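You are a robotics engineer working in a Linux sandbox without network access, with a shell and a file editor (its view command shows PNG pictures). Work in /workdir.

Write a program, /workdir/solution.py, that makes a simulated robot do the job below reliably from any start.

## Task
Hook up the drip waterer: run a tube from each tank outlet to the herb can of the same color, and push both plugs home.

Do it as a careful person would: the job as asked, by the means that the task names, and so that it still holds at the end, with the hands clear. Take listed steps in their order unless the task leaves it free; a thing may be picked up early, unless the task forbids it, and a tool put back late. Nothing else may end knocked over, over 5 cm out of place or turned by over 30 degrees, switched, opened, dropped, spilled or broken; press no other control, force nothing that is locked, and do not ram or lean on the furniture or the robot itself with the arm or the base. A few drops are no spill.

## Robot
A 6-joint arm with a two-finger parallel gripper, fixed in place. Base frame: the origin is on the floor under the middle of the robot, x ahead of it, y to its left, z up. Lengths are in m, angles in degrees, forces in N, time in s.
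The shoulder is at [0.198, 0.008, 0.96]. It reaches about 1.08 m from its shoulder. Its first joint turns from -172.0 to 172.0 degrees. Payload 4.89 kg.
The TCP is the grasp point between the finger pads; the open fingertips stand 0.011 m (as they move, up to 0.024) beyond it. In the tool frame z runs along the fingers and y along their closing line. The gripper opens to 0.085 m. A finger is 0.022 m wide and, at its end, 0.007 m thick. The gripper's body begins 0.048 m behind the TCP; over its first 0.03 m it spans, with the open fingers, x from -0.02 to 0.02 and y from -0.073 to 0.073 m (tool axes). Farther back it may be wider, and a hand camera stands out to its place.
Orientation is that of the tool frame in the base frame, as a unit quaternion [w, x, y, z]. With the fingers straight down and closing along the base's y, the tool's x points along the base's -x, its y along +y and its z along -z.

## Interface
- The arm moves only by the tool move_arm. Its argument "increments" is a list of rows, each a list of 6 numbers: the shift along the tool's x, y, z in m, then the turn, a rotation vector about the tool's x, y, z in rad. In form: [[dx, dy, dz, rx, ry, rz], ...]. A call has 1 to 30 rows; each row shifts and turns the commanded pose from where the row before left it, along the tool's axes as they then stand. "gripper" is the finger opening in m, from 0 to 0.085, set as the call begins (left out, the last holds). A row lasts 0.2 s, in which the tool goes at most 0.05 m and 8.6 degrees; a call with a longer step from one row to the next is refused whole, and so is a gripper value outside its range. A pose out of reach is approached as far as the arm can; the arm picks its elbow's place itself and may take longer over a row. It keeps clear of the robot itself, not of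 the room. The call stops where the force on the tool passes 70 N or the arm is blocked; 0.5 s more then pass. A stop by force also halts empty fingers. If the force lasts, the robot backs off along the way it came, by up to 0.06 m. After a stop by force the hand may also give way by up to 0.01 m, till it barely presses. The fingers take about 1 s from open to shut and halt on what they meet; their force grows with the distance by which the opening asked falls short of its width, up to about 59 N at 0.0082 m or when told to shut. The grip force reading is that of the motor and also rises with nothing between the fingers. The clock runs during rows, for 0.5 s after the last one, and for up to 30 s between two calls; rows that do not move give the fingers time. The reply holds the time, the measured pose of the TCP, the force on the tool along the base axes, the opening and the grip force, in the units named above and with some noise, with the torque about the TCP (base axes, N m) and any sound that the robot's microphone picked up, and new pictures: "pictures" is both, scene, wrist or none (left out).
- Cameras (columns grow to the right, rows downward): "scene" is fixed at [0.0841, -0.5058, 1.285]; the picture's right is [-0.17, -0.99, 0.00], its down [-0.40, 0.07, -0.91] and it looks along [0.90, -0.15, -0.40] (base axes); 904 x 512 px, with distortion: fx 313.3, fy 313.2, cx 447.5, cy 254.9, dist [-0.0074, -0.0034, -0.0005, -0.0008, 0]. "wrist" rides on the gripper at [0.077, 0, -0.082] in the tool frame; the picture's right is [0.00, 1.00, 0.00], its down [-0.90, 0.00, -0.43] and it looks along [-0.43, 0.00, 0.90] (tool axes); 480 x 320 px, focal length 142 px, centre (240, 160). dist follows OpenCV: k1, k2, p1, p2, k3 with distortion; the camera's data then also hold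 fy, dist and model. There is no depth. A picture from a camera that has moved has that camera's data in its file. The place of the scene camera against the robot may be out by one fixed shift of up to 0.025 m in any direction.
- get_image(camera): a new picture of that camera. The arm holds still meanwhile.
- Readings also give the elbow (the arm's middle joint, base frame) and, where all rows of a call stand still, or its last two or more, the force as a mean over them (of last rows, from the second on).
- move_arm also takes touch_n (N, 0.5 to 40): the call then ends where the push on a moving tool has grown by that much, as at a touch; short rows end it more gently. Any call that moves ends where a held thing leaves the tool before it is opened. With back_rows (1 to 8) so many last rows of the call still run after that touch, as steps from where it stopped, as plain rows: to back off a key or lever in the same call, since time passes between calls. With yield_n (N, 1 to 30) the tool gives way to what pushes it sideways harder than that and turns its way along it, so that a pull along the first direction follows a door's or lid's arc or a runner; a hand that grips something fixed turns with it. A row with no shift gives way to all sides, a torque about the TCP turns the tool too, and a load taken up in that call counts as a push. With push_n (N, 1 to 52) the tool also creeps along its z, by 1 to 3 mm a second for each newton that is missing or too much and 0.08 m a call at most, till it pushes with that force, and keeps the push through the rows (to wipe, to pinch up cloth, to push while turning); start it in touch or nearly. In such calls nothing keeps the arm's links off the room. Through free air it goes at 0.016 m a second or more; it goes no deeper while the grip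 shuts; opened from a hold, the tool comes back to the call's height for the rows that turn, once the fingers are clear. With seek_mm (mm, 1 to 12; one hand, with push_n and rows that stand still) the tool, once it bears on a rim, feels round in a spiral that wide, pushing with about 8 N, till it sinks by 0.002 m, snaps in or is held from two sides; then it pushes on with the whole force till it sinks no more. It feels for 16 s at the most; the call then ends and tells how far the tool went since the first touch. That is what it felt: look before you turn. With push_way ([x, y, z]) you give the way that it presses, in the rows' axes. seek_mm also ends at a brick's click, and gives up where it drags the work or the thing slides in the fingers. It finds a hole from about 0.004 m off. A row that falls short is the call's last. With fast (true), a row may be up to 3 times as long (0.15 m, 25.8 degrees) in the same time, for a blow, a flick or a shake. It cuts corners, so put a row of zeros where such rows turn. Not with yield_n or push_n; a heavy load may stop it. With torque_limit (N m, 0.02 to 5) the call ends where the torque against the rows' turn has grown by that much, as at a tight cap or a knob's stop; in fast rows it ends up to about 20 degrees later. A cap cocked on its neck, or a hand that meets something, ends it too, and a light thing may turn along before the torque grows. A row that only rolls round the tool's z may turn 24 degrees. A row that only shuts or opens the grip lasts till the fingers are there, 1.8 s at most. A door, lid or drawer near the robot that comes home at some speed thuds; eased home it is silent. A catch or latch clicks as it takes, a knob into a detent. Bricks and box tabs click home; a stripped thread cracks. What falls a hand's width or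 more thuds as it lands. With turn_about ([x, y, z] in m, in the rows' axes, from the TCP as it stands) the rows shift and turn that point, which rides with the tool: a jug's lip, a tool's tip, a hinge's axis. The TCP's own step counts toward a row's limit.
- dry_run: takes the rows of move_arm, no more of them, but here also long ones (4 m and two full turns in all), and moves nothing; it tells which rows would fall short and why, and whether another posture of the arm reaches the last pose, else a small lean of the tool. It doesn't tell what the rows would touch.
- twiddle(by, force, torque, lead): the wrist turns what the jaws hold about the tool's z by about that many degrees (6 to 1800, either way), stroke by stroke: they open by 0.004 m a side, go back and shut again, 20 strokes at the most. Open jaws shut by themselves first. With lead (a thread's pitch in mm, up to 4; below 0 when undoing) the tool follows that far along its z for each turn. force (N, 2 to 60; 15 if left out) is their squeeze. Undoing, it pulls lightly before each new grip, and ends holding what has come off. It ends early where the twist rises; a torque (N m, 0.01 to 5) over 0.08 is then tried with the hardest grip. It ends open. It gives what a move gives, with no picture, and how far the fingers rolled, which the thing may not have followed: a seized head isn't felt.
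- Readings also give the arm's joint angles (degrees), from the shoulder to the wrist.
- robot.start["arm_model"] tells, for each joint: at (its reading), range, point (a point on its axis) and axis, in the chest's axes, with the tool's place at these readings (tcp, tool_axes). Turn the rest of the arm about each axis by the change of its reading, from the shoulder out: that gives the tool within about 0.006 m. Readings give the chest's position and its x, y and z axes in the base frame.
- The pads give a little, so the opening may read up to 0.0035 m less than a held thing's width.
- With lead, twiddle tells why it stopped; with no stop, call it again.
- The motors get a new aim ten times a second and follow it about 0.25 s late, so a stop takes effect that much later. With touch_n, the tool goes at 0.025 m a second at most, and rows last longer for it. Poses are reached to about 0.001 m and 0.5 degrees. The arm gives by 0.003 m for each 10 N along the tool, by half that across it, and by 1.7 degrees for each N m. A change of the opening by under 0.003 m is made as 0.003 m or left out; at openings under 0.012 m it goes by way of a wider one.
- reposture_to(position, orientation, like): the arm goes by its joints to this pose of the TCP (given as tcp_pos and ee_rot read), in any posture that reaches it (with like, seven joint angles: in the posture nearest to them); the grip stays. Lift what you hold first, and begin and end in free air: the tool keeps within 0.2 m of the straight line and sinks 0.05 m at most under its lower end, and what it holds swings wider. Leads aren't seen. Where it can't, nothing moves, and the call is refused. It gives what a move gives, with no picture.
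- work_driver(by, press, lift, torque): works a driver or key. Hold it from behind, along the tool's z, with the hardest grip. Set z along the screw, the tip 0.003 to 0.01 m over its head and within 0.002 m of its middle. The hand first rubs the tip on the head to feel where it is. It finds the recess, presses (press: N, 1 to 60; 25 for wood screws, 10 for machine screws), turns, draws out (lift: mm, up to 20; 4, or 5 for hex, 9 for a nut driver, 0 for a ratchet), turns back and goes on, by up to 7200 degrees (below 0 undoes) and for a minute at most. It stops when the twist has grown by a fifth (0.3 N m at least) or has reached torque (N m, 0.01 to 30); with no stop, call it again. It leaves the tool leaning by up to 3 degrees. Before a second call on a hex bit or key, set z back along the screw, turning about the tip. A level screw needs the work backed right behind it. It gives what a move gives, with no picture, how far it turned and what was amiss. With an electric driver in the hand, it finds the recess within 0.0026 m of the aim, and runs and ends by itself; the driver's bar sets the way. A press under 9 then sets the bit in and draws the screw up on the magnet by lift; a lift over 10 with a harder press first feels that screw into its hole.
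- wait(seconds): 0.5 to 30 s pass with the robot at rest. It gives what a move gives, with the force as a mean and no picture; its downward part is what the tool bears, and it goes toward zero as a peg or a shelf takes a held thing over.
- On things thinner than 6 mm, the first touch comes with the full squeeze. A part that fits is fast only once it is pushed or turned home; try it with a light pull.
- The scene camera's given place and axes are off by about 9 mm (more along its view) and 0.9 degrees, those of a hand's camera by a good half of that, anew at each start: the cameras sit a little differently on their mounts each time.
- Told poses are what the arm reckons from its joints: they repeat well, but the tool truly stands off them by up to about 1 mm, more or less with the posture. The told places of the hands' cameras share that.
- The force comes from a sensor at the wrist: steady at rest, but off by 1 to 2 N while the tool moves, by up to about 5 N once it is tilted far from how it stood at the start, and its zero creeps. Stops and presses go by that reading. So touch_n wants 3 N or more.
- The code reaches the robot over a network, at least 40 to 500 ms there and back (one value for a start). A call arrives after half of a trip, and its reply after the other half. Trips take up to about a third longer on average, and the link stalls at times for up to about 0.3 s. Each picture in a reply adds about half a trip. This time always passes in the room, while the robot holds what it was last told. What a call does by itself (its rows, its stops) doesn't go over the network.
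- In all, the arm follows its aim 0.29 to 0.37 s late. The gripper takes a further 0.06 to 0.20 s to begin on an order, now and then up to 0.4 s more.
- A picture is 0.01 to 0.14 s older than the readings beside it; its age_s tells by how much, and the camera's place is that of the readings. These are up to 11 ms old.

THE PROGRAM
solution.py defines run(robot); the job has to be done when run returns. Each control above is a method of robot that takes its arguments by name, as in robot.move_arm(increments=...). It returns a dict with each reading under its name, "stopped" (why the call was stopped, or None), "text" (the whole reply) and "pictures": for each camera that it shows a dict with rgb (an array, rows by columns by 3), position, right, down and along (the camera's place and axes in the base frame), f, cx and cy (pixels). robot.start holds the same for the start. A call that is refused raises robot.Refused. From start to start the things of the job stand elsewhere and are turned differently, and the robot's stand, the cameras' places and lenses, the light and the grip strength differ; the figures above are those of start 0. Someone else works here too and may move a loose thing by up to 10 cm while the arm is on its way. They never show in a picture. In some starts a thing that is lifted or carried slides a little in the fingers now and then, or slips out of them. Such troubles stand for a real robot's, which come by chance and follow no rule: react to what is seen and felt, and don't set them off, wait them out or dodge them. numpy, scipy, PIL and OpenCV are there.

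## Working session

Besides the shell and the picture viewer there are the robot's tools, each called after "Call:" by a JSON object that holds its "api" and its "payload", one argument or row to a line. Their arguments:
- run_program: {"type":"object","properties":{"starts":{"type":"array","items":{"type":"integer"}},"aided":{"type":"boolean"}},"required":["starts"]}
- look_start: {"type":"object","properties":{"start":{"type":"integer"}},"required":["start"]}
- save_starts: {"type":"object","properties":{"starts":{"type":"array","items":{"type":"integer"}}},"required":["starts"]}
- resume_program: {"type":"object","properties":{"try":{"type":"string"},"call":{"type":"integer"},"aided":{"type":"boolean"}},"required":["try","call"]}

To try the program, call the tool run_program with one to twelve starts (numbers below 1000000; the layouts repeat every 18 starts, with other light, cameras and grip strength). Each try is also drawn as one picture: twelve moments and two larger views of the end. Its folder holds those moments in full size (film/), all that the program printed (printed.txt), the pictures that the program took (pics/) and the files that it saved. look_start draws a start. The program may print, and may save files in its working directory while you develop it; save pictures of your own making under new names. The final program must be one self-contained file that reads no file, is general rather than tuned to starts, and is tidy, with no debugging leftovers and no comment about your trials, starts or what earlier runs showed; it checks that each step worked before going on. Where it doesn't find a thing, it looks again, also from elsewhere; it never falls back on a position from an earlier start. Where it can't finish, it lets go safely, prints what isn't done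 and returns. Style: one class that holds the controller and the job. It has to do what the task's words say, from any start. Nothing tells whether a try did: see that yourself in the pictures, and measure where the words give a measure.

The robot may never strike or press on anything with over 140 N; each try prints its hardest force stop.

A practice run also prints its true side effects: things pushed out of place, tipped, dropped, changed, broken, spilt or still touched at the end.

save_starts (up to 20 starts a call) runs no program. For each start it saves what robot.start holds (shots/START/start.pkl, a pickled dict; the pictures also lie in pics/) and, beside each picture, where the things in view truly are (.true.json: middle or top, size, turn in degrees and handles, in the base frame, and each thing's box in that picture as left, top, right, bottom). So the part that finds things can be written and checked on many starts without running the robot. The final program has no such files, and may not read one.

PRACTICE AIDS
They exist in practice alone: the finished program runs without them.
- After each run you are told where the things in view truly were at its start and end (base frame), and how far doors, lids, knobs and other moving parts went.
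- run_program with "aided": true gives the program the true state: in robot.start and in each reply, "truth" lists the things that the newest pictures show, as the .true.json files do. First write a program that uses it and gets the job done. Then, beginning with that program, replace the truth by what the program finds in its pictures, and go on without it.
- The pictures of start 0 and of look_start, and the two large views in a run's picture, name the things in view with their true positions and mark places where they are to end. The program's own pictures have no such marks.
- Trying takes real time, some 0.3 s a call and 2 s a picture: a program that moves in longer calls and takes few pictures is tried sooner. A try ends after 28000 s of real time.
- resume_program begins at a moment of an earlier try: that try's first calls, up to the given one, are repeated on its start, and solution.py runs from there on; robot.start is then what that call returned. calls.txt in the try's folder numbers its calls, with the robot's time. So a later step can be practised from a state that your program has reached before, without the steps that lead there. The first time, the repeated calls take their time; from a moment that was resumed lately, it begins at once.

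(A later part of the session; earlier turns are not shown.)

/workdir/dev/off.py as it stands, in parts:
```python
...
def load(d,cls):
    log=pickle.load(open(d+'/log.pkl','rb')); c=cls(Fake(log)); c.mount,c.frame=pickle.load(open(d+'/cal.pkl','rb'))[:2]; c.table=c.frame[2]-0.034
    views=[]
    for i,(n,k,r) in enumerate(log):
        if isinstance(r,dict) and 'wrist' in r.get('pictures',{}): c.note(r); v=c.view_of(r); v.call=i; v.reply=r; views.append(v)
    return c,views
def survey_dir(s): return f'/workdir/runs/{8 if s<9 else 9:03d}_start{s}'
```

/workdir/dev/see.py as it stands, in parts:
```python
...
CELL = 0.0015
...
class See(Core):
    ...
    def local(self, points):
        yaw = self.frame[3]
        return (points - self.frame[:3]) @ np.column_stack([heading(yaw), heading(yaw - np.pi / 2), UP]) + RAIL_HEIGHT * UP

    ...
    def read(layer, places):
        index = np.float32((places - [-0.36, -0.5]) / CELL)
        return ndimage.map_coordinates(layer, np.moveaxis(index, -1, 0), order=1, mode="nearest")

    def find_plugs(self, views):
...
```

```bash
cd /workdir && cat dev/see.py && cat tmp/tr.py && cat dev/off.py dev/log.py dev/view.py && ls dev runs
```

```text
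from core import *

CELL = 0.0015
BODY_HALF = 0.012
TAIL = 0.021
TUBE_LENGTH = 0.335
RAIL_HALF = 0.232


class See(Core):
    def spot(self, ahead, right, up):
        yaw = self.frame[3]
        ahead, right, up = (np.asarray(v, float)[..., None] for v in (ahead, right, up))
        return self.frame[:3] + ahead * heading(yaw) + right * heading(yaw - np.pi / 2) + (up - RAIL_HEIGHT) * UP

    def local(self, points):
        yaw = self.frame[3]
        return (points - self.frame[:3]) @ np.column_stack([heading(yaw), heading(yaw - np.pi / 2), UP]) + RAIL_HEIGHT * UP

    def balanced(self, view):
        ahead, right = np.meshgrid(np.arange(-0.26, -0.02, 0.01), np.arange(-0.36, 0.37, 0.01))
        seen = self.sample(view, self.spot(ahead, right, 0)).reshape(-1, 3)
        seen = seen[seen.min(1) > 0.6 * np.percentile(seen.min(1), 98)]
        white = np.median(seen, 0)
        return view.rgb * np.float32(white.mean() / white), white.mean()

    def layers(self, view):
        if not hasattr(view, "teal"):
            rgb, white = self.balanced(view)
            red, green, blue = np.moveaxis(cv2.GaussianBlur(rgb, (0, 0), 0.5), -1, 0)
            chroma = np.minimum(green, blue) - red - 1.2 * np.abs(green - blue)
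            view.teal = np.float32(np.clip(chroma / (0.26 * np.maximum(green, 0.55 * white)) - 0.15, 0, 1))
            view.shade = np.float32(rgb.max(-1) / white)
        return view

    def table_map(self, view, height):
        ahead, right = np.meshgrid(np.arange(-0.36, 0.16, CELL), np.arange(-0.5, 0.5, CELL), indexing="ij")
        grid = self.spot(ahead, right, height)
        self.layers(view)
        shade = self.sample(view, grid, view.shade, outside=1.0)
        ground = cv2.morphologyEx(cv2.GaussianBlur(shade, (0, 0), 1.0), cv2.MORPH_CLOSE, np.ones((13, 13), np.uint8))
        ground = cv2.GaussianBlur(ground, (0, 0), 2.0)
        dark = np.clip((1 - shade / np.maximum(ground, 0.2)) / 0.6, 0, 1)
        pixels = self.project(view, grid)
        visible = self.sample(view, grid, self.unblocked(view)) > 0.99
        pos, axes = self.camera(view)
        sharp = visible * ((pos[2] - self.table) / np.sum((grid - pos) ** 2, -1)) ** 3
        return Rec(dark=np.float32(dark), teal=self.sample(view, grid, view.teal), visible=visible, sharp=sharp,
                   ahead=ahead, right=right, view=view, height=height)

    def unblocked(self, view):
        free = np.ones(view.shade.shape, np.float32)
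        hand = np.uint8(view.shade < 0.42)
        hand[:170] = 0
        hand = cv2.morphologyEx(hand, cv2.MORPH_OPEN, np.ones((7, 7), np.uint8))
        _, labels = cv2.connectedComponents(hand)
        touching = np.unique(labels[-1])
        free[np.isin(labels, touching[touching > 0])] = 0
        return cv2.erode(free, np.ones((5, 5), np.uint8))

    @staticmethod
    def read(layer, places):
        index = np.float32((places - [-0.36, -0.5]) / CELL)
        return ndimage.map_coordinates(layer, np.moveaxis(index, -1, 0), order=1, mode="nearest")

    def find_plugs(self, views):
        maps = [self.table_map(view, PLUG_RADIUS) for view in views]
        weight = sum(m.sharp for m in maps) + 1e-9
        teal = sum(m.teal * m.sharp for m in maps) / weight
        dark = sum(m.dark * m.sharp for m in maps) / weight
        ahead, right = maps[0].ahead, maps[0].right
        on_table = (ahead < -0.006) | (np.abs(right) > RAIL_HALF + 0.005)
        core = (cv2.blur(teal, (5, 5)) > 0.6) & on_table & (np.abs(right) < 0.46)
        centres = np.stack([ahead[core], right[core]], -1)
        turns = rad(np.arange(0, 360, 6))
        along = np.stack([np.cos(turns), np.sin(turns)], -1)
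        across = along[:, ::-1] * [-1, 1]
        def mean(layer, lengthwise, sideways):
            offsets = [u * along + v * across for u in lengthwise for v in sideways]
            return np.mean([self.read(layer, centres[:, None] + o) for o in offsets], 0)
        score = (mean(teal, (-0.009, -0.003, 0.003, 0.009), (-0.005, 0, 0.005))
                 + 0.35 * mean(dark, (-0.016, -0.019), (-0.002, 0.002)) + 0.25 * mean(dark, (-0.024, -0.029, -0.034), (0,))
                 + 0.15 * mean(dark, (0.018,), (0,)) - 0.1 * mean(dark, (0.028, 0.033), (0,))
                 - 0.15 * mean(teal, (-0.006, 0.006), (-0.012, 0.012)) - 0.3 * mean(teal, (-0.017, 0.019), (-0.004, 0.004)))
        plugs = []
        while score.size and score.max() > 0.85:
            i, k = np.unravel_index(np.argmax(score), score.shape)
            plugs.append(Rec(at=centres[i], turn=wrap(turns[k]), score=score[i, k]))
            for reach in (-0.005, 0, 0.005):
                offset = centres[:, None] + reach * along - centres[i]
                score[np.hypot(np.maximum(np.abs(offset @ along[k]) - 0.006, 0), offset @ across[k]) < 0.0115] = 0
        return plugs

    def follow(self, chart, start, way, ends):
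        step = 0.004
        bends = rad(np.array([0, -4, 4, -9, 9, -15, 15, -24, 24]))
        place, course, cost = start[None], np.array([way]), np.zeros(1)
        history, best = [], {}
        for n in range(1, int((TUBE_LENGTH + 0.07) / step)):
            parent = np.repeat(np.arange(len(cost)), len(bends))
            bend = np.tile(bends, len(cost))
            course = course[parent] + bend
            place = place[parent] + step * np.stack([np.cos(course), np.sin(course)], -1)
            cost = cost[parent] + self.read(chart, place) * min(n / 4, 1) + (bend / rad(22)) ** 2
            order = np.argsort(cost)[:2500]
            cells = np.round(place[order] / 0.0015) @ [1e6, 1e3] + np.round(course[order] / rad(7)) % 360
            keep = order[np.sort(np.unique(cells, return_index=True)[1])[:500]]
            place, course, cost = place[keep], course[keep], cost[keep]
            history.append((place, parent[keep]))
            for name, (end, inward, length) in ends.items():
                if n * step > length - 0.07:
                    total = (cost + (np.linalg.norm(place - end, axis=1) / 0.004) ** 2 + (wrap(course - inward) / rad(25)) ** 2
                             + ((n * step - length) / 0.015) ** 2)
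                    i = np.argmin(total)
                    if total[i] < best.get(name, (60,))[0]:
                        best[name] = (total[i], n, i)
        routes = {}
        for name, (total, n, i) in best.items():
            path = []
            for places, parents in history[n - 1::-1]:
                path.append(places[i])
                i = parents[i]
            routes[name] = (total, np.array([start] + path[::-1]))
        return routes

    def pair_up(self, views, plugs):
        count = len(plugs)
        costs, weights = np.zeros((count, count)), np.zeros((count, count))
        routes = {}
        for view in views:
            m = self.table_map(view, 0.004)
            chart = np.where(m.visible, np.minimum(2.5 * (1 - m.dark) ** 2, 2.5 - 2.0 * m.teal), 0.5)
            ends, sharp = {}, []
            for i, plug in enumerate(plugs):
                back = -np.array([np.cos(plug.turn), np.sin(plug.turn)])
                tail = self.spot(*(plug.at + TAIL * back), getattr(plug, "up", PLUG_RADIUS))
                end = self.local(self.on_level(view, self.project(view, tail), self.table + 0.004))[:2]
                ends[i] = (end, plug.turn, TUBE_LENGTH)
                sharp.append(self.read(m.sharp, plug.at + 0.08 * back))
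            for i, plug in enumerate(plugs):
                others = {j: e for j, e in ends.items() if j != i}
                found = self.follow(chart, ends[i][0], plug.turn + np.pi, others)
                for j in others:
                    weight = np.sqrt(min(sharp[i], sharp[j])) + 1e-6
                    total, path = found.get(j, (60, None))
                    costs[i, j] += weight * total
                    weights[i, j] += weight
                    if path is not None and weight / (total + 10) > routes.get((i, j), (0,))[0]:
                        routes[i, j] = (weight / (total + 10), path)
        costs = costs / np.maximum(weights, 1e-9)
        costs = np.minimum(costs, costs.T)
        return costs, routes

    @staticmethod
    def cheapest_pairs(costs, alone=27):
        known = {(): (0.0, [])}
        def solve(left):
            if left not in known:
                first, rest = left[0], left[1:]
                total, pairs = solve(rest)
                options = [(total + alone, pairs)]
                for j in rest:
                    if costs[first, j] < 2 * alone:
                        total, pairs = solve(tuple(k for k in rest if k != j))
                        options.append((total + costs[first, j], pairs + [(first, j)]))
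                known[left] = min(options)
            return known[left]
        return solve(tuple(range(len(costs))))
import sys,time; sys.path.insert(0,'/workdir/dev')
from off import *
from see import *
ims=[]
for s in range(18):
    c,V=load(survey_dir(s),See); V=V[-5:-1]
    t=time.time(); P=c.find_plugs(V); t1=time.time()
    costs,routes=c.pair_up(V,P); tot,pairs=c.cheapest_pairs(costs)
    marg=[]
    for i,j in pairs:
        k=costs.copy(); k[i,j]=k[j,i]=99; marg.append(c.cheapest_pairs(k)[0]-tot)
    print(s,len(P),'minscore %.2f'%min(p.score for p in P),len(pairs),np.round([costs[p] for p in pairs]),np.round(marg),[len(routes[p][1])-1 for p in pairs if p in routes],'%.1f %.1f'%(t1-t,time.time()-t1))
    M=[c.table_map(v,.005) for v in V]; w=sum(m.sharp for m in M)+1e-9
    im=sum(c.sample(m.view,c.spot(m.ahead,m.right,.005))*m.sharp[...,None] for m in M)/w[...,None]; im=np.uint8(im[...,::-1]).copy()
    px=lambda p:np.int32(np.round((np.asarray(p)-[-.36,-.5])/CELL*16))[...,::-1]
    for k,p in enumerate(pairs):
        if p in routes: cv2.polylines(im,[px(routes[p][1])],False,[(0,0,255),(0,255,0),(255,0,0),(0,255,255),(255,0,255),(255,255,0),(0,128,255)][k%7],1,cv2.LINE_AA,4)
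    for p in P:
        d=np.array([np.cos(p.turn),np.sin(p.turn)]); cv2.line(im,px(p.at),px(p.at+.022*d),(0,0,255),1,cv2.LINE_AA,4)
    ims.append(im[::-1][40:330,20:-20].copy())
sheet(ims,'/workdir/tmp/v.png',3)
import sys, pickle, glob, numpy as np, cv2
sys.path.insert(0,'/workdir/dev')
from view import sheet
class Fake:
    def __init__(s,log): s.start=log[0][2]; s.Refused=Exception
def load(d,cls):
    log=pickle.load(open(d+'/log.pkl','rb')); c=cls(Fake(log)); c.mount,c.frame=pickle.load(open(d+'/cal.pkl','rb'))[:2]; c.table=c.frame[2]-0.034
    views=[]
    for i,(n,k,r) in enumerate(log):
        if isinstance(r,dict) and 'wrist' in r.get('pictures',{}): c.note(r); v=c.view_of(r); v.call=i; v.reply=r; views.append(v)
    return c,views
def survey_dir(s): return f'/workdir/runs/{8 if s<9 else 9:03d}_start{s}'

import pickle, time
class Logged:
    def __init__(s, robot):
        s.robot = robot; s.start = robot.start; s.Refused = robot.Refused; s.log = [('start', {}, robot.start)]
    def __getattr__(s, name):
        def call(**kw):
            r = getattr(s.robot, name)(**kw); s.log.append((name, kw, r)); return r
        return call
    def dump(s):
        pickle.dump(s.log, open('log.pkl', 'wb'))
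import sys, glob, cv2, numpy as np
def sheet(ims,out,cols=3,scale=1.0,labels=None):
    o=[]
    for i,im in enumerate(ims):
        if isinstance(im,str): l=im.split('/')[-1][:-4]; im=cv2.imread(im)
        else: l=str(i)
        if labels: l=labels[i]
        im=cv2.resize(im,None,fx=scale,fy=scale,interpolation=cv2.INTER_CUBIC if scale>1 else cv2.INTER_AREA)
        cv2.putText(im,l,(4,14),0,0.5,(0,255,255),1); o.append(im)
    h=max(i.shape[0] for i in o); w=max(i.shape[1] for i in o)
    rows=(len(o)+cols-1)//cols; S=np.zeros((rows*h,cols*w,3),np.uint8)
    for i,im in enumerate(o): S[i//cols*h:i//cols*h+im.shape[0],i%cols*w:i%cols*w+im.shape[1]]=im
    cv2.imwrite(out,S)
if __name__=='__main__':
    sheet(sys.argv[3:],'/workdir/tmp/v.png',int(sys.argv[1]),float(sys.argv[2]))
dev:
base.py
col.py
core.py
e1.py
e2.py
e3.py
e4.py
e5.py
log.py
off.py
rect.py
see.py
tri.py
view.py

runs:
002_start1
003_start11
005_start11
005_start14
006_start11
007_start11
008_start0
008_start1
008_start2
008_start3
008_start4
008_start5
008_start6
008_start7
008_start8
009_start10
009_start11
009_start12
009_start13
009_start14
009_start15
009_start16
009_start17
009_start9
```

```bash
cd /workdir && python3 - <<'E'
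import re
s=open('dev/see.py').read()
s=s.replace("""        index = np.float32((places - [-0.36, -0.5]) / CELL)
        return ndimage.map_coordinates(layer, np.moveaxis(index, -1, 0), order=1, mode="nearest")""","""        index = (np.reshape(places, (-1, 2)) - [-0.36, -0.5]) / CELL
        return ndimage.map_coordinates(layer, index.T, order=1, mode="nearest").reshape(np.shape(places)[:-1])""")
open('dev/see.py','w').write(s)
E
time python3 tmp/tr.py
```

```text
0 14 minscore 1.33 6 [17. 16. 14. 13. 15. 23.] [ 3.  3. 40. 41. 39. 31.] [87, 88, 88, 86, 86, 85] 0.5 3.6
1 14 minscore 1.23 7 [11.  9.  8.  8. 12. 12. 41.] [43. 45.  3. 46.  3. 42. 11.] [88, 88, 87, 87, 87, 86, 83] 0.4 3.5
2 15 minscore 0.99 6 [ 7. 10. 11. 11. 12. 15.] [47. 44. 43. 43. 42.  1.] [88, 88, 88, 87, 87, 86] 0.5 3.8
3 14 minscore 1.41 7 [ 8.  7. 13.  6.  6. 13. 11.] [46. 47. 41. 48. 48. 41. 43.] [88, 87, 87, 86, 87, 86, 86] 0.4 3.6
4 14 minscore 1.32 7 [35. 19. 15. 12. 10. 31. 41.] [19. 35.  3. 42.  3.  5.  5.] [88, 88, 87, 86, 86, 70, 67] 0.4 3.7
5 14 minscore 1.35 7 [10. 12.  8.  6. 10. 12. 11.] [44. 42. 46.  1.  1. 42. 43.] [88, 89, 88, 86, 87, 86, 87] 0.4 3.7
6 14 minscore 1.46 7 [ 7.  7.  7. 12.  8.  6.  6.] [47. 47. 47. 42. 46. 48. 48.] [88, 88, 88, 87, 89, 87, 86] 0.5 3.7
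7 14 minscore 1.45 7 [ 7. 10.  8.  6.  6. 12. 11.] [ 0. 44.  0. 14. 48. 14. 43.] [88, 88, 82, 87, 86, 86, 86] 0.5 3.7
8 14 minscore 1.48 7 [11.  6.  6. 11.  6.  5.  5.] [43.  6.  6. 43. 48. 49. 49.] [87, 88, 87, 85, 88, 85, 86] 0.5 3.7
9 14 minscore 1.07 7 [21. 12.  7.  6. 10.  6. 15.] [33. 42. 47. 48. 44. 48. 39.] [89, 88, 88, 87, 86, 87, 86] 0.5 3.7
10 14 minscore 1.49 7 [ 6.  7. 12. 12.  6.  6.  6.] [ 3. 10. 42. 42.  3. 48. 48.] [87, 87, 87, 87, 86, 87, 87] 0.4 3.6
11 14 minscore 1.40 7 [ 8.  6. 10.  6. 11.  6. 12.] [46. 48. 44. 48. 43. 48. 42.] [89, 88, 88, 87, 87, 87, 86] 0.5 3.6
12 14 minscore 1.34 7 [10. 13. 16. 13. 11. 17. 21.] [ 0.  0. 38. 41. 18. 18. 33.] [80, 80, 89, 88, 87, 86, 85] 0.4 3.6
13 14 minscore 1.43 6 [ 7. 10. 10.  7. 10. 14.] [47. 44. 44. 47. 44. 40.] [88, 88, 88, 88, 87, 86] 0.4 3.5
14 14 minscore 1.04 7 [10.  8.  7. 12. 23. 34. 22.] [44. 18. 18. 42.  1. 20.  1.] [88, 88, 87, 87, 85, 86, 86] 0.4 3.5
15 14 minscore 1.33 6 [ 8. 12. 15.  7. 12. 11.] [46. 42. 39. 47. 42. 43.] [88, 88, 87, 88, 87, 87] 0.4 3.4
16 14 minscore 1.43 7 [ 7.  8. 11.  7.  8. 14. 13.] [47. 46. 43. 47. 46. 40. 41.] [87, 88, 88, 87, 87, 87, 86] 0.4 3.6
17 14 minscore 1.31 7 [ 9.  8.  7.  7.  7.  6. 11.] [ 6. 46. 47. 47.  6. 48. 32.] [88, 88, 87, 87, 87, 86, 86] 0.5 3.5
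real	1m17.277s
user	1m17.608s
sys	0m0.380s
```

View /workdir/start0/pics/000_scene.png

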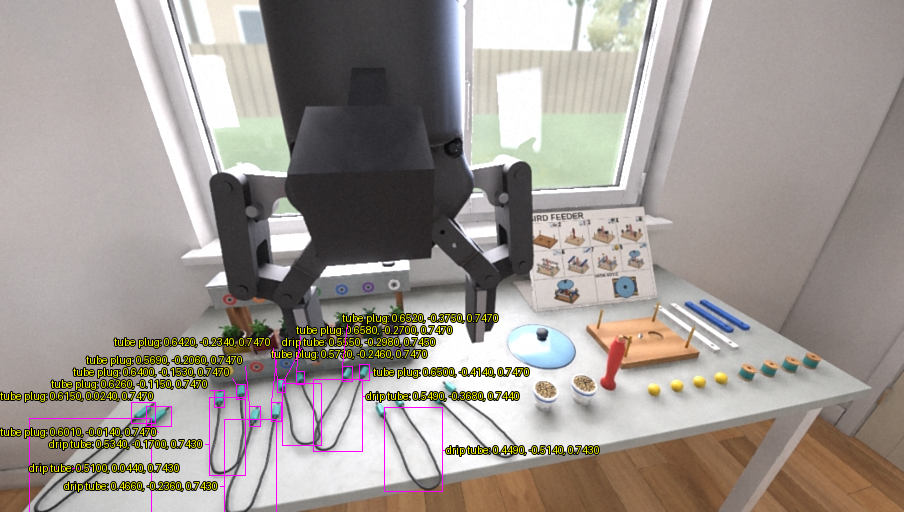

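View /workdir/tmp/v.png

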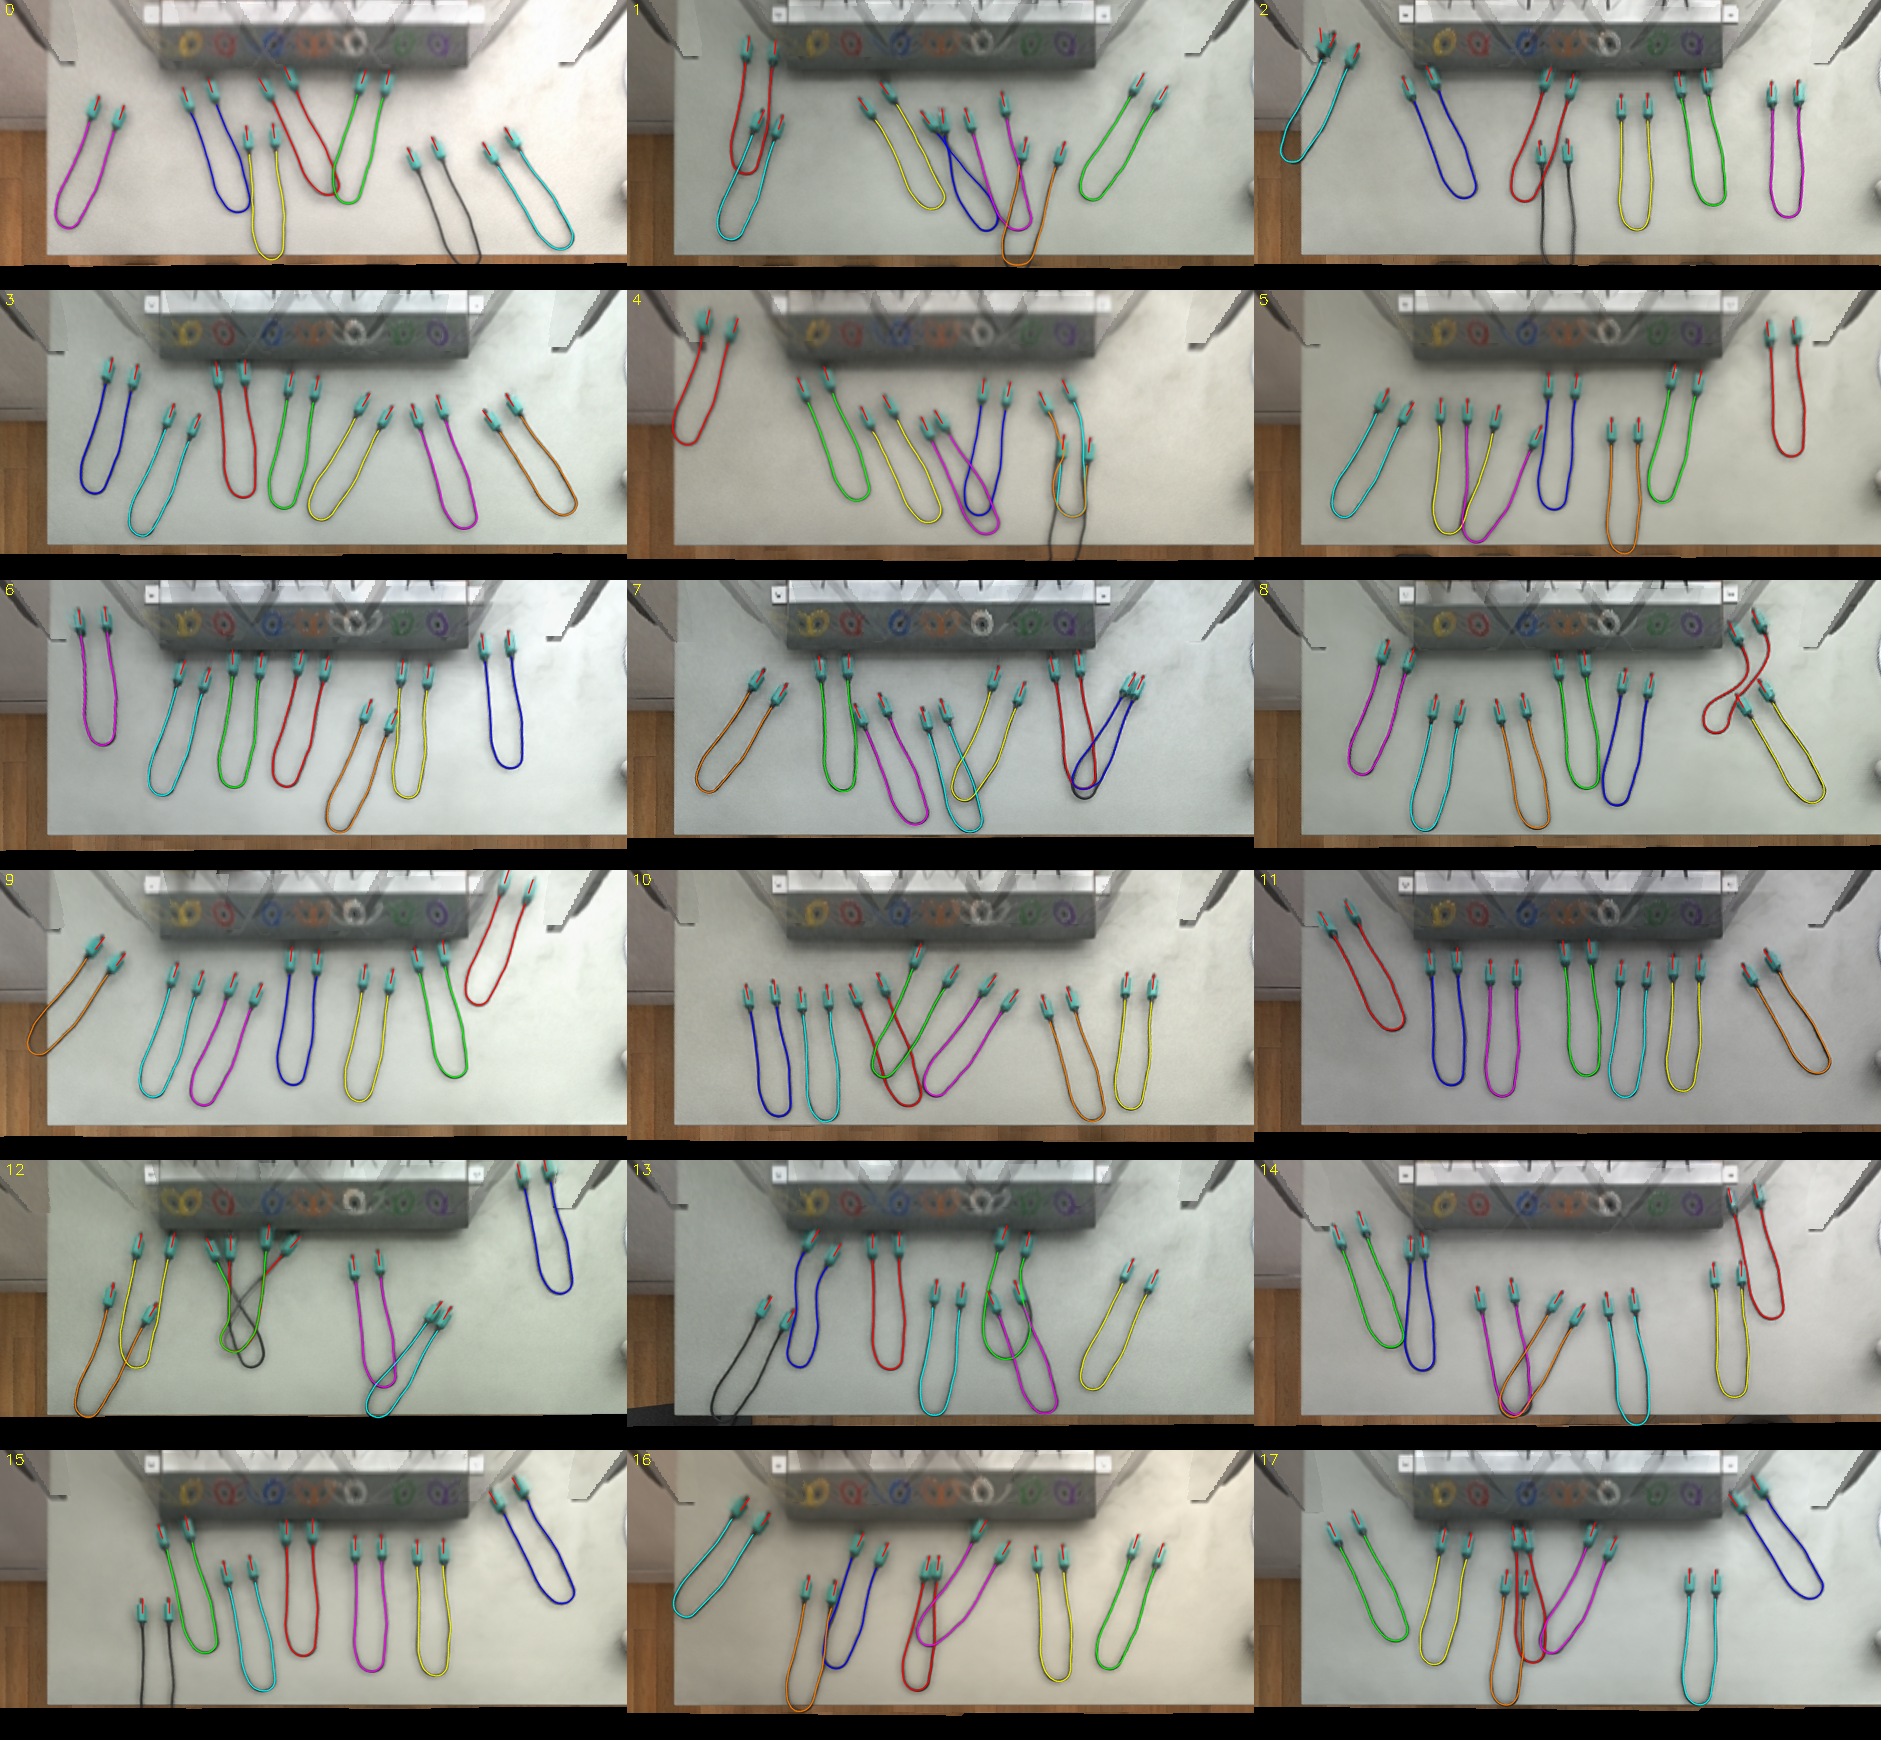

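```bash
cd /workdir && python3 - <<'E'
import pickle,numpy as np,glob
np.set_printoptions(precision=4,suppress=True,linewidth=200)
log=pickle.load(open('runs/007_start11/log.pkl','rb'))
print({k:(v if k not in('pictures','text','truth') else '...') for k,v in log[0][2].items()})
for i,(n,k,r) in enumerate(log[1:],1):
    f=np.linalg.norm(r.get('force',[0]))
    if f>3 or r.get('heard') or r.get('stopped'): print(i,n,{a:b for a,b in k.items() if a!='increments'},len(k.get('increments',[])),np.array(r['tcp_pos']),np.array(r['force']),r.get('heard'),r['stopped'])
print(log[-1][2]['text'])
E
cat dev/e5.py | head -70
```

```text
{'stopped': None, 'text': '...', 'clock': 0.0, 'tcp_pos': [0.5602, 0.019, 1.1401], 'ee_rot': [0.0, 0.0, 1.0, 0.0], 'force': [0.0, 0.0, 0.0], 'moment': [0.0, 0.0, 0.0], 'finger_gap': 0.0851, 'grasp_force': 0.0, 'joint angles': [-13.4, -1.3, 0.0, 91.7, 90.4, 90.0, -13.4], 'elbow': [0.052, 0.009, 1.3849], 'chest position': [0.0001, -0.0, 0.9601], 'chest axes': [[1.0, 0.0, 0.0], [0.0, 1.0, 0.0], [0.0, 0.0, 1.0]], 'truth': '...', 'pictures': '...', 'arm_model': {'at': [-13.4, -1.29, 0.0, 91.71, 90.4, 89.98, -13.43], 'range': [[-170.0, 170.0], [-95.0, 112.0], [0.0, 0.0], [2.0, 164.0], [-66.0, 273.0], [-170.0, 170.0], [-175.0, 175.0]], 'point': [[0.06, 0.0, 0.0], [0.092, 0.1342, 0.0], [0.092, 0.1342, 0.0], [0.0523, 0.009, 0.4249], [0.4336, -0.0818, 0.422], [0.4631, 0.0417, 0.422], [0.5603, 0.0186, 0.322]], 'axis': [[0.0, 0.0, 1.0], [0.2317, 0.9728, 0.0], [0.0, 0.0, 0.0], [0.2317, 0.9728, 0.0], [-0.2317, -0.9728, 0.0], [-0.9728, 0.2317, 0.0004], [-0.0004, 0.0004, -1.0]], 'slides': [False, False, False, False, False, False, False], 'tcp': [0.5603, 0.0187, 0.1799], 'tool_axes': [[-1.0, -0.0005, 0.0004], [-0.0005, 1.0, 0.0004], [-0.0004, 0.0004, -1.0]]}}
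22 move_arm {'pictures': 'wrist'} 13 [0.7086 0.1234 0.7943] [-36.8  -1.5   7.6] snap None
23 move_arm {'pictures': 'none'} 4 [0.7081 0.1234 0.7936] [-4.3 -0.6  1.5] None None
30 move_arm {'gripper': 0.0, 'pictures': 'wrist'} 4 [ 0.5105 -0.0368  0.7681] [ 0.5 -1.5  2.6] None None
clock: 89.6
tcp_pos: [0.5999, 0.1005, 0.9504]
ee_rot: [-0.001, 0.001, 1.0, -0.002]
force: [-0.3, -0.2, 0.2]
mean force: [-0.1, -0.29, 0.11]
moment: [0.03, -0.03, -0.01]
finger_gap: 0.03
grasp_force: 0.1
joint angles: [-3.5, 11.8, 0.0, 106.2, 117.9, 90.2, -3.4]
elbow: [0.1469, 0.002, 1.3761]
chest position: [0.0, -0.0, 0.9601]
chest axes: [[1.0, 0.0, 0.0], [0.0, 1.0, 0.0], [0.0, 0.0, 1.0]]
def run(robot):
    L=Logged(robot); c=Core(L)
    try:
        c.survey()
        A=tool_axes(c.frame[3],rad(10))
        c.move(c.spot(-0.15,0,0.14),A)
        for r in (-0.24,-0.08,0.08,0.24):
            c.look_from(c.spot(-0.15,r,0.14),A)
        c.move(c.spot(-0.1,0,0.25),tool_axes(c.frame[3],rad(-10)),rest=2,pictures='wrist')
        c.say([r['stopped'] for n,k,r in L.log if r['stopped']])
        pickle.dump((c.mount,c.frame),open('cal.pkl','wb'))
    finally: L.dump()
```

```bash
cd /workdir
python3 - <<'E'
import pickle,numpy as np,glob
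np.set_printoptions(precision=4,suppress=True,linewidth=200)
log=pickle.load(open('runs/006_start11/log.pkl','rb'))
for i,(n,k,r) in enumerate(log[1:],1):
    f=np.linalg.norm(r.get('force',[0]))
    if f>2.5 or r.get('heard') or r.get('stopped'): print(i,{a:b for a,b in k.items() if a not in('increments','pictures')},len(k.get('increments',[])),np.array(r['tcp_pos']),np.array(r['force']),r.get('heard'),r['stopped'])
for s in range(18):
    log=pickle.load(open(f'runs/{8 if s<9 else 9:03d}_start{s}/log.pkl','rb')); m,f=pickle.load(open(f'runs/{8 if s<9 else 9:03d}_start{s}/cal.pkl','rb'))[:2]
    st=log[0][2]
    print(s,f[:3].round(3),np.degrees(f[3]).round(1),st['chest position'],st['arm_model']['point'][0],'j',log[-2][2]['joint angles'])
E
```

```text
21 {} 3 [0.7016 0.1872 0.7939] [-0.8 -0.7  2.5] None None
22 {} 3 [0.702  0.1874 0.7939] [-3.2 -2.8  3.3] None None
23 {} 3 [0.7029 0.1874 0.7939] [-4.8 -3.   3.9] None None
24 {} 3 [0.7038 0.1872 0.7937] [-7.1 -2.9  4.6] None None
25 {} 3 [0.7053 0.1872 0.794 ] [-5.9 -3.   4.6] None None
26 {} 3 [0.7059 0.1871 0.7941] [-8.2 -2.9  5.2] None None
27 {} 3 [0.7063 0.1871 0.7942] [-10.8  -2.8   5.7] None None
28 {} 3 [0.7069 0.1872 0.794 ] [-13.6  -2.5   6.2] None None
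29 {} 3 [0.7075 0.1872 0.7942] [-16.9  -2.4   6.3] None None
30 {} 3 [0.7081 0.1873 0.7943] [-20.4  -2.6   8.3] None None
31 {} 3 [0.7119 0.1872 0.7942] [-15.1  -1.8   6.9] snap None
32 {} 3 [0.7124 0.1872 0.7943] [-17.9  -2.6   8.1] None None
33 {} 3 [0.7124 0.1874 0.7944] [-21.4  -2.4   8.9] None None
34 {} 3 [0.7125 0.1874 0.7945] [-25.   -5.1   9.6] None None
35 {} 2 [0.7125 0.1874 0.7945] [-24.9  -4.8   9.7] None None
36 {} 3 [0.7125 0.1874 0.7944] [-21.4  -2.3   9. ] None None
37 {} 3 [0.7124 0.1874 0.7944] [-15.6  -2.4   7.6] None None
38 {} 3 [0.7123 0.1874 0.7943] [-13.   -2.8   7.1] None None
39 {} 3 [0.7122 0.1874 0.7942] [-10.5  -2.8   6.3] None None
44 {} 4 [0.7008 0.1556 0.7941] [-1.1 -1.8  5.9] None None
45 {} 5 [0.699  0.1535 0.7656] [-1.2 -5.6  3.1] None None
46 {'gripper': 0.0} 6 [0.699  0.156  0.7661] [-0.1 -0.1  3.5] None None
47 {} 5 [0.6993 0.156  0.8058] [-3.1 -0.8 -1.1] None None
53 {} 3 [0.8012 0.0593 0.9165] [-2.3 -2.2 -1. ] None None
54 {} 3 [0.8019 0.0593 0.9165] [-3.9 -2.5 -0.9] None None
55 {} 3 [0.8022 0.0594 0.9166] [-4.8 -2.7 -0.8] None None
56 {} 3 [0.8034 0.0596 0.9166] [-7.  -2.7 -0.6] None None
57 {} 3 [0.8049 0.0594 0.9164] [-7.9 -2.5 -0.8] None None
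58 {} 3 [0.8056 0.0593 0.9169] [-11.2  -2.2  -0.8] None None
59 {} 3 [0.8061 0.0593 0.9169] [-14.8  -1.9   1.5] None None
60 {} 3 [0.8064 0.0593 0.9169] [-17.3  -2.1   1.6] None None
61 {} 3 [0.8084 0.0592 0.9167] [-16.8  -1.7   2. ] None None
62 {} 3 [0.8085 0.0592 0.9168] [-20.3  -2.    2.7] None None
63 {} 3 [0.8109 0.0594 0.9167] [-17.3  -1.6   2.6] snap None
64 {} 3 [0.8112 0.0594 0.9167] [-20.   -2.1   2.9] None None
65 {} 3 [0.8113 0.0589 0.9167] [-26.3  -1.4   3.2] None None
66 {} 3 [0.8113 0.0589 0.9168] [-30.6  -1.4   3.5] None None
67 {} 2 [0.8113 0.0589 0.9168] [-30.5  -1.6   3.4] None None
68 {} 3 [0.8113 0.0589 0.9167] [-27.   -1.6   3.2] None None
69 {} 3 [0.8113 0.059  0.9167] [-20.1  -1.8   2.7] None None
70 {} 3 [0.8113 0.059  0.9166] [-17.1  -2.1   2.5] None None
71 {} 3 [0.8112 0.059  0.9165] [-10.2  -2.4   1.7] None None
0 [ 0.679 -0.304  0.774] -0.0 [-0.0001, 0.0002, 0.9599] [0.06, 0.0, 0.0] j [-63.1, 32.3, 0.0, 84.2, 121.2, 81.2, -62.6]
1 [ 0.3   -0.66   0.774] -44.9 [-0.0001, -0.0001, 0.9601] [0.06, 0.0, 0.0] j [-106.4, 33.2, 0.0, 82.7, 120.6, 81.1, -61.4]
2 [ 0.511 -0.449  0.774] -45.0 [-0.0, -0.0, 0.96] [0.06, 0.0, 0.0] j [-88.6, 10.3, 0.0, 117.3, 134.9, 83.2, -43.2]
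3 [ 0.442 -0.589  0.775] -45.1 [-0.0001, -0.0001, 0.9599] [0.06, 0.0, 0.0] j [-95.3, 25.0, 0.0, 96.3, 127.7, 82.3, -49.8]
4 [ 0.729 -0.156  0.774] -0.0 [0.0001, 0.0001, 0.9601] [0.06, 0.0, 0.0] j [-52.3, 24.0, 0.0, 98.0, 128.2, 81.8, -51.6]
5 [ 0.335 -0.624  0.774] -45.0 [-0.0, 0.0001, 0.9602] [0.06, 0.0, 0.0] j [-104.3, 28.5, 0.0, 90.5, 124.1, 81.5, -58.8]
6 [ 0.513 -0.519  0.774] -45.0 [0.0, -0.0002, 0.9601] [0.06, 0.0, 0.0] j [-88.5, 18.6, 0.0, 106.0, 131.7, 83.3, -43.0]
7 [ 0.679 -0.354  0.773] -0.0 [-0.0001, 0.0, 0.9601] [0.06, 0.0, 0.0] j [-64.8, 37.4, 0.0, 75.8, 117.6, 81.0, -64.5]
8 [ 0.73  -0.154  0.774] 0.0 [0.0001, -0.0, 0.96] [0.06, 0.0, 0.0] j [-51.9, 24.1, 0.0, 97.6, 127.6, 82.4, -51.8]
9 [0.377 0.653 0.774] 45.0 [0.0, -0.0001, 0.9601] [0.06, 0.0, 0.0] j [28.9, 9.3, 0.0, 119.1, 138.1, 87.2, -15.9]
10 [0.729 0.194 0.773] 0.0 [-0.0001, -0.0002, 0.9599] [0.06, 0.0, 0.0] j [-21.7, 7.5, 0.0, 121.3, 138.1, 86.4, -21.1]
11 [ 0.732 -0.004  0.774] -0.0 [0.0001, -0.0, 0.9601] [0.06, 0.0, 0.0] j [-41.4, 14.6, 0.0, 111.7, 133.8, 83.4, -41.0]
12 [0.659 0.372 0.773] 45.0 [0.0, -0.0, 0.9601] [0.06, 0.0, 0.0] j [-6.1, 26.1, 0.0, 94.8, 127.3, 82.3, -51.0]
13 [0.193 0.733 0.775] 134.9 [-0.0001, -0.0001, 0.96] [0.06, 0.0, 0.0] j [51.5, 63.6, 0.0, 26.2, 90.9, 80.1, -83.2]
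14 [ 0.446 -0.58   0.774] 269.9 [-0.0, -0.0002, 0.9602] [0.06, 0.0, 0.0] j [-88.1, -1.0, 0.0, 130.6, 139.6, 90.3, 1.6]
15 [ 0.731 -0.205  0.774] -0.0 [0.0001, -0.0, 0.9598] [0.06, 0.0, 0.0] j [-54.6, 28.1, 0.0, 91.3, 125.1, 81.8, -54.3]
16 [0.591 0.441 0.775] 45.0 [0.0002, -0.0, 0.96] [0.06, 0.0, 0.0] j [0.2, 19.5, 0.0, 104.7, 131.3, 82.8, -44.4]
17 [ 0.443 -0.52   0.774] -44.9 [0.0001, 0.0001, 0.9601] [0.06, 0.0, 0.0] j [-95.9, 16.9, 0.0, 108.2, 131.5, 82.0, -50.8]
```

```bash
cd /workdir && df -h . | tail -1 && du -sh runs && ls runs/009_start9 runs/009_start9/pics | head -40 && head -5 runs/009_start9/calls.txt && python3 - <<'E'
import sys,json,glob; sys.path.insert(0,'/workdir/dev')
from off import *
from see import *
E=[]
for s in range(18):
    c,V=load(survey_dir(s),See); V=V[-5:-1]
    P=c.find_plugs(V)
    T=[]
    for f in glob.glob(f'shots/{s}/**/*.true.json',recursive=True):
        j=json.load(open(f)); j=j if isinstance(j,list) else j.get('things',j)
        T+= [t for t in j if 'plug' in t.get('name','')]
    if s==0: print(T[0])
    for t in T:
        m=t.get('middle') or t.get('pos'); 
        if m is None: continue
        l=c.local(np.array(m)); p=min(P,key=lambda p:np.linalg.norm(p.at-l[:2])); d=np.array([np.cos(p.turn),np.sin(p.turn)])
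        e=p.at-l[:2]; E.append([e@d,e@[-d[1],d[0]],l[2]])
E=np.array(E)*1e3
if len(E): print(len(E),np.percentile(E,[5,25,50,75,95],axis=0).round(1))
E
```

```text
/dev/vda        252G  2.0G   80G   3% /
453M	runs
runs/009_start9:
cal.pkl
calls.txt
film
film.png
log.pkl
out.txt
pics
printed.txt
solution.py

runs/009_start9/pics:
000_scene.json
000_scene.png
000_wrist.json
000_wrist.png
001_wrist.json
001_wrist.png
002_wrist.json
002_wrist.png
003_wrist.json
003_wrist.png
005_wrist.json
005_wrist.png
006_wrist.json
006_wrist.png
007_wrist.json
007_wrist.png
009_wrist.json
009_wrist.png
010_wrist.json
010_wrist.png
011_wrist.json
011_wrist.png
013_wrist.json
013_wrist.png
014_wrist.json
014_wrist.png
017_wrist.json
017_wrist.png
1 2.7 s move_arm
2 4.9 s move_arm
3 7.4 s move_arm
4 9.3 s move_arm
5 11.3 s move_arm
{'name': 'tube plug', 'centre': [0.615, 0.024, 0.747], 'size': [0.015, 0.015, 0.044], 'yaw': -111.0, 'tilt': 90, 'foot_top_z': [0.74, 0.755]}
```

```bash
cd /workdir && python3 - <<'E'
import sys,json,glob; sys.path.insert(0,'/workdir/dev')
from off import *
from see import *
E=[]
for s in range(18):
    c,V=load(survey_dir(s),See); V=V[-5:-1]
    P=c.find_plugs(V)
    T={}
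    for f in glob.glob(f'shots/{s}/**/*.true.json',recursive=True):
        j=json.load(open(f)); j=j if isinstance(j,list) else j.get('things',j)
        for t in j:
            if 'plug' in t.get('name',''): T[tuple(t['centre'])]=t
    for t in T.values():
        l=c.local(np.array(t['centre'])); p=min(P,key=lambda p:np.linalg.norm(p.at-l[:2])); d=np.array([np.cos(p.turn),np.sin(p.turn)])
        e=p.at-l[:2]; dy=(np.degrees(c.frame[3]-p.turn)-t['yaw']-90+90)%180-90
        E.append([e@d*1e3,e@[-d[1],d[0]]*1e3,l[2]*1e3,dy,t.get('tilt',90)])
E=np.array(E)
print(len(E)); print(np.percentile(E,[1,5,25,50,75,95,99],axis=0).round(1))
E
```

```text
180
[[-2.7 -2.6  6.3 -4.9 87. ]
 [-2.2 -1.9  6.3 -3.1 89.9]
 [-1.1 -0.8  6.7 -2.  90. ]
 [-0.1 -0.   7.1 -0.  90. ]
 [ 1.5  0.8  7.4  2.  90. ]
 [ 3.   2.3  8.2  4.  90. ]
 [ 4.   3.   9.1  6.  94.4]]
```

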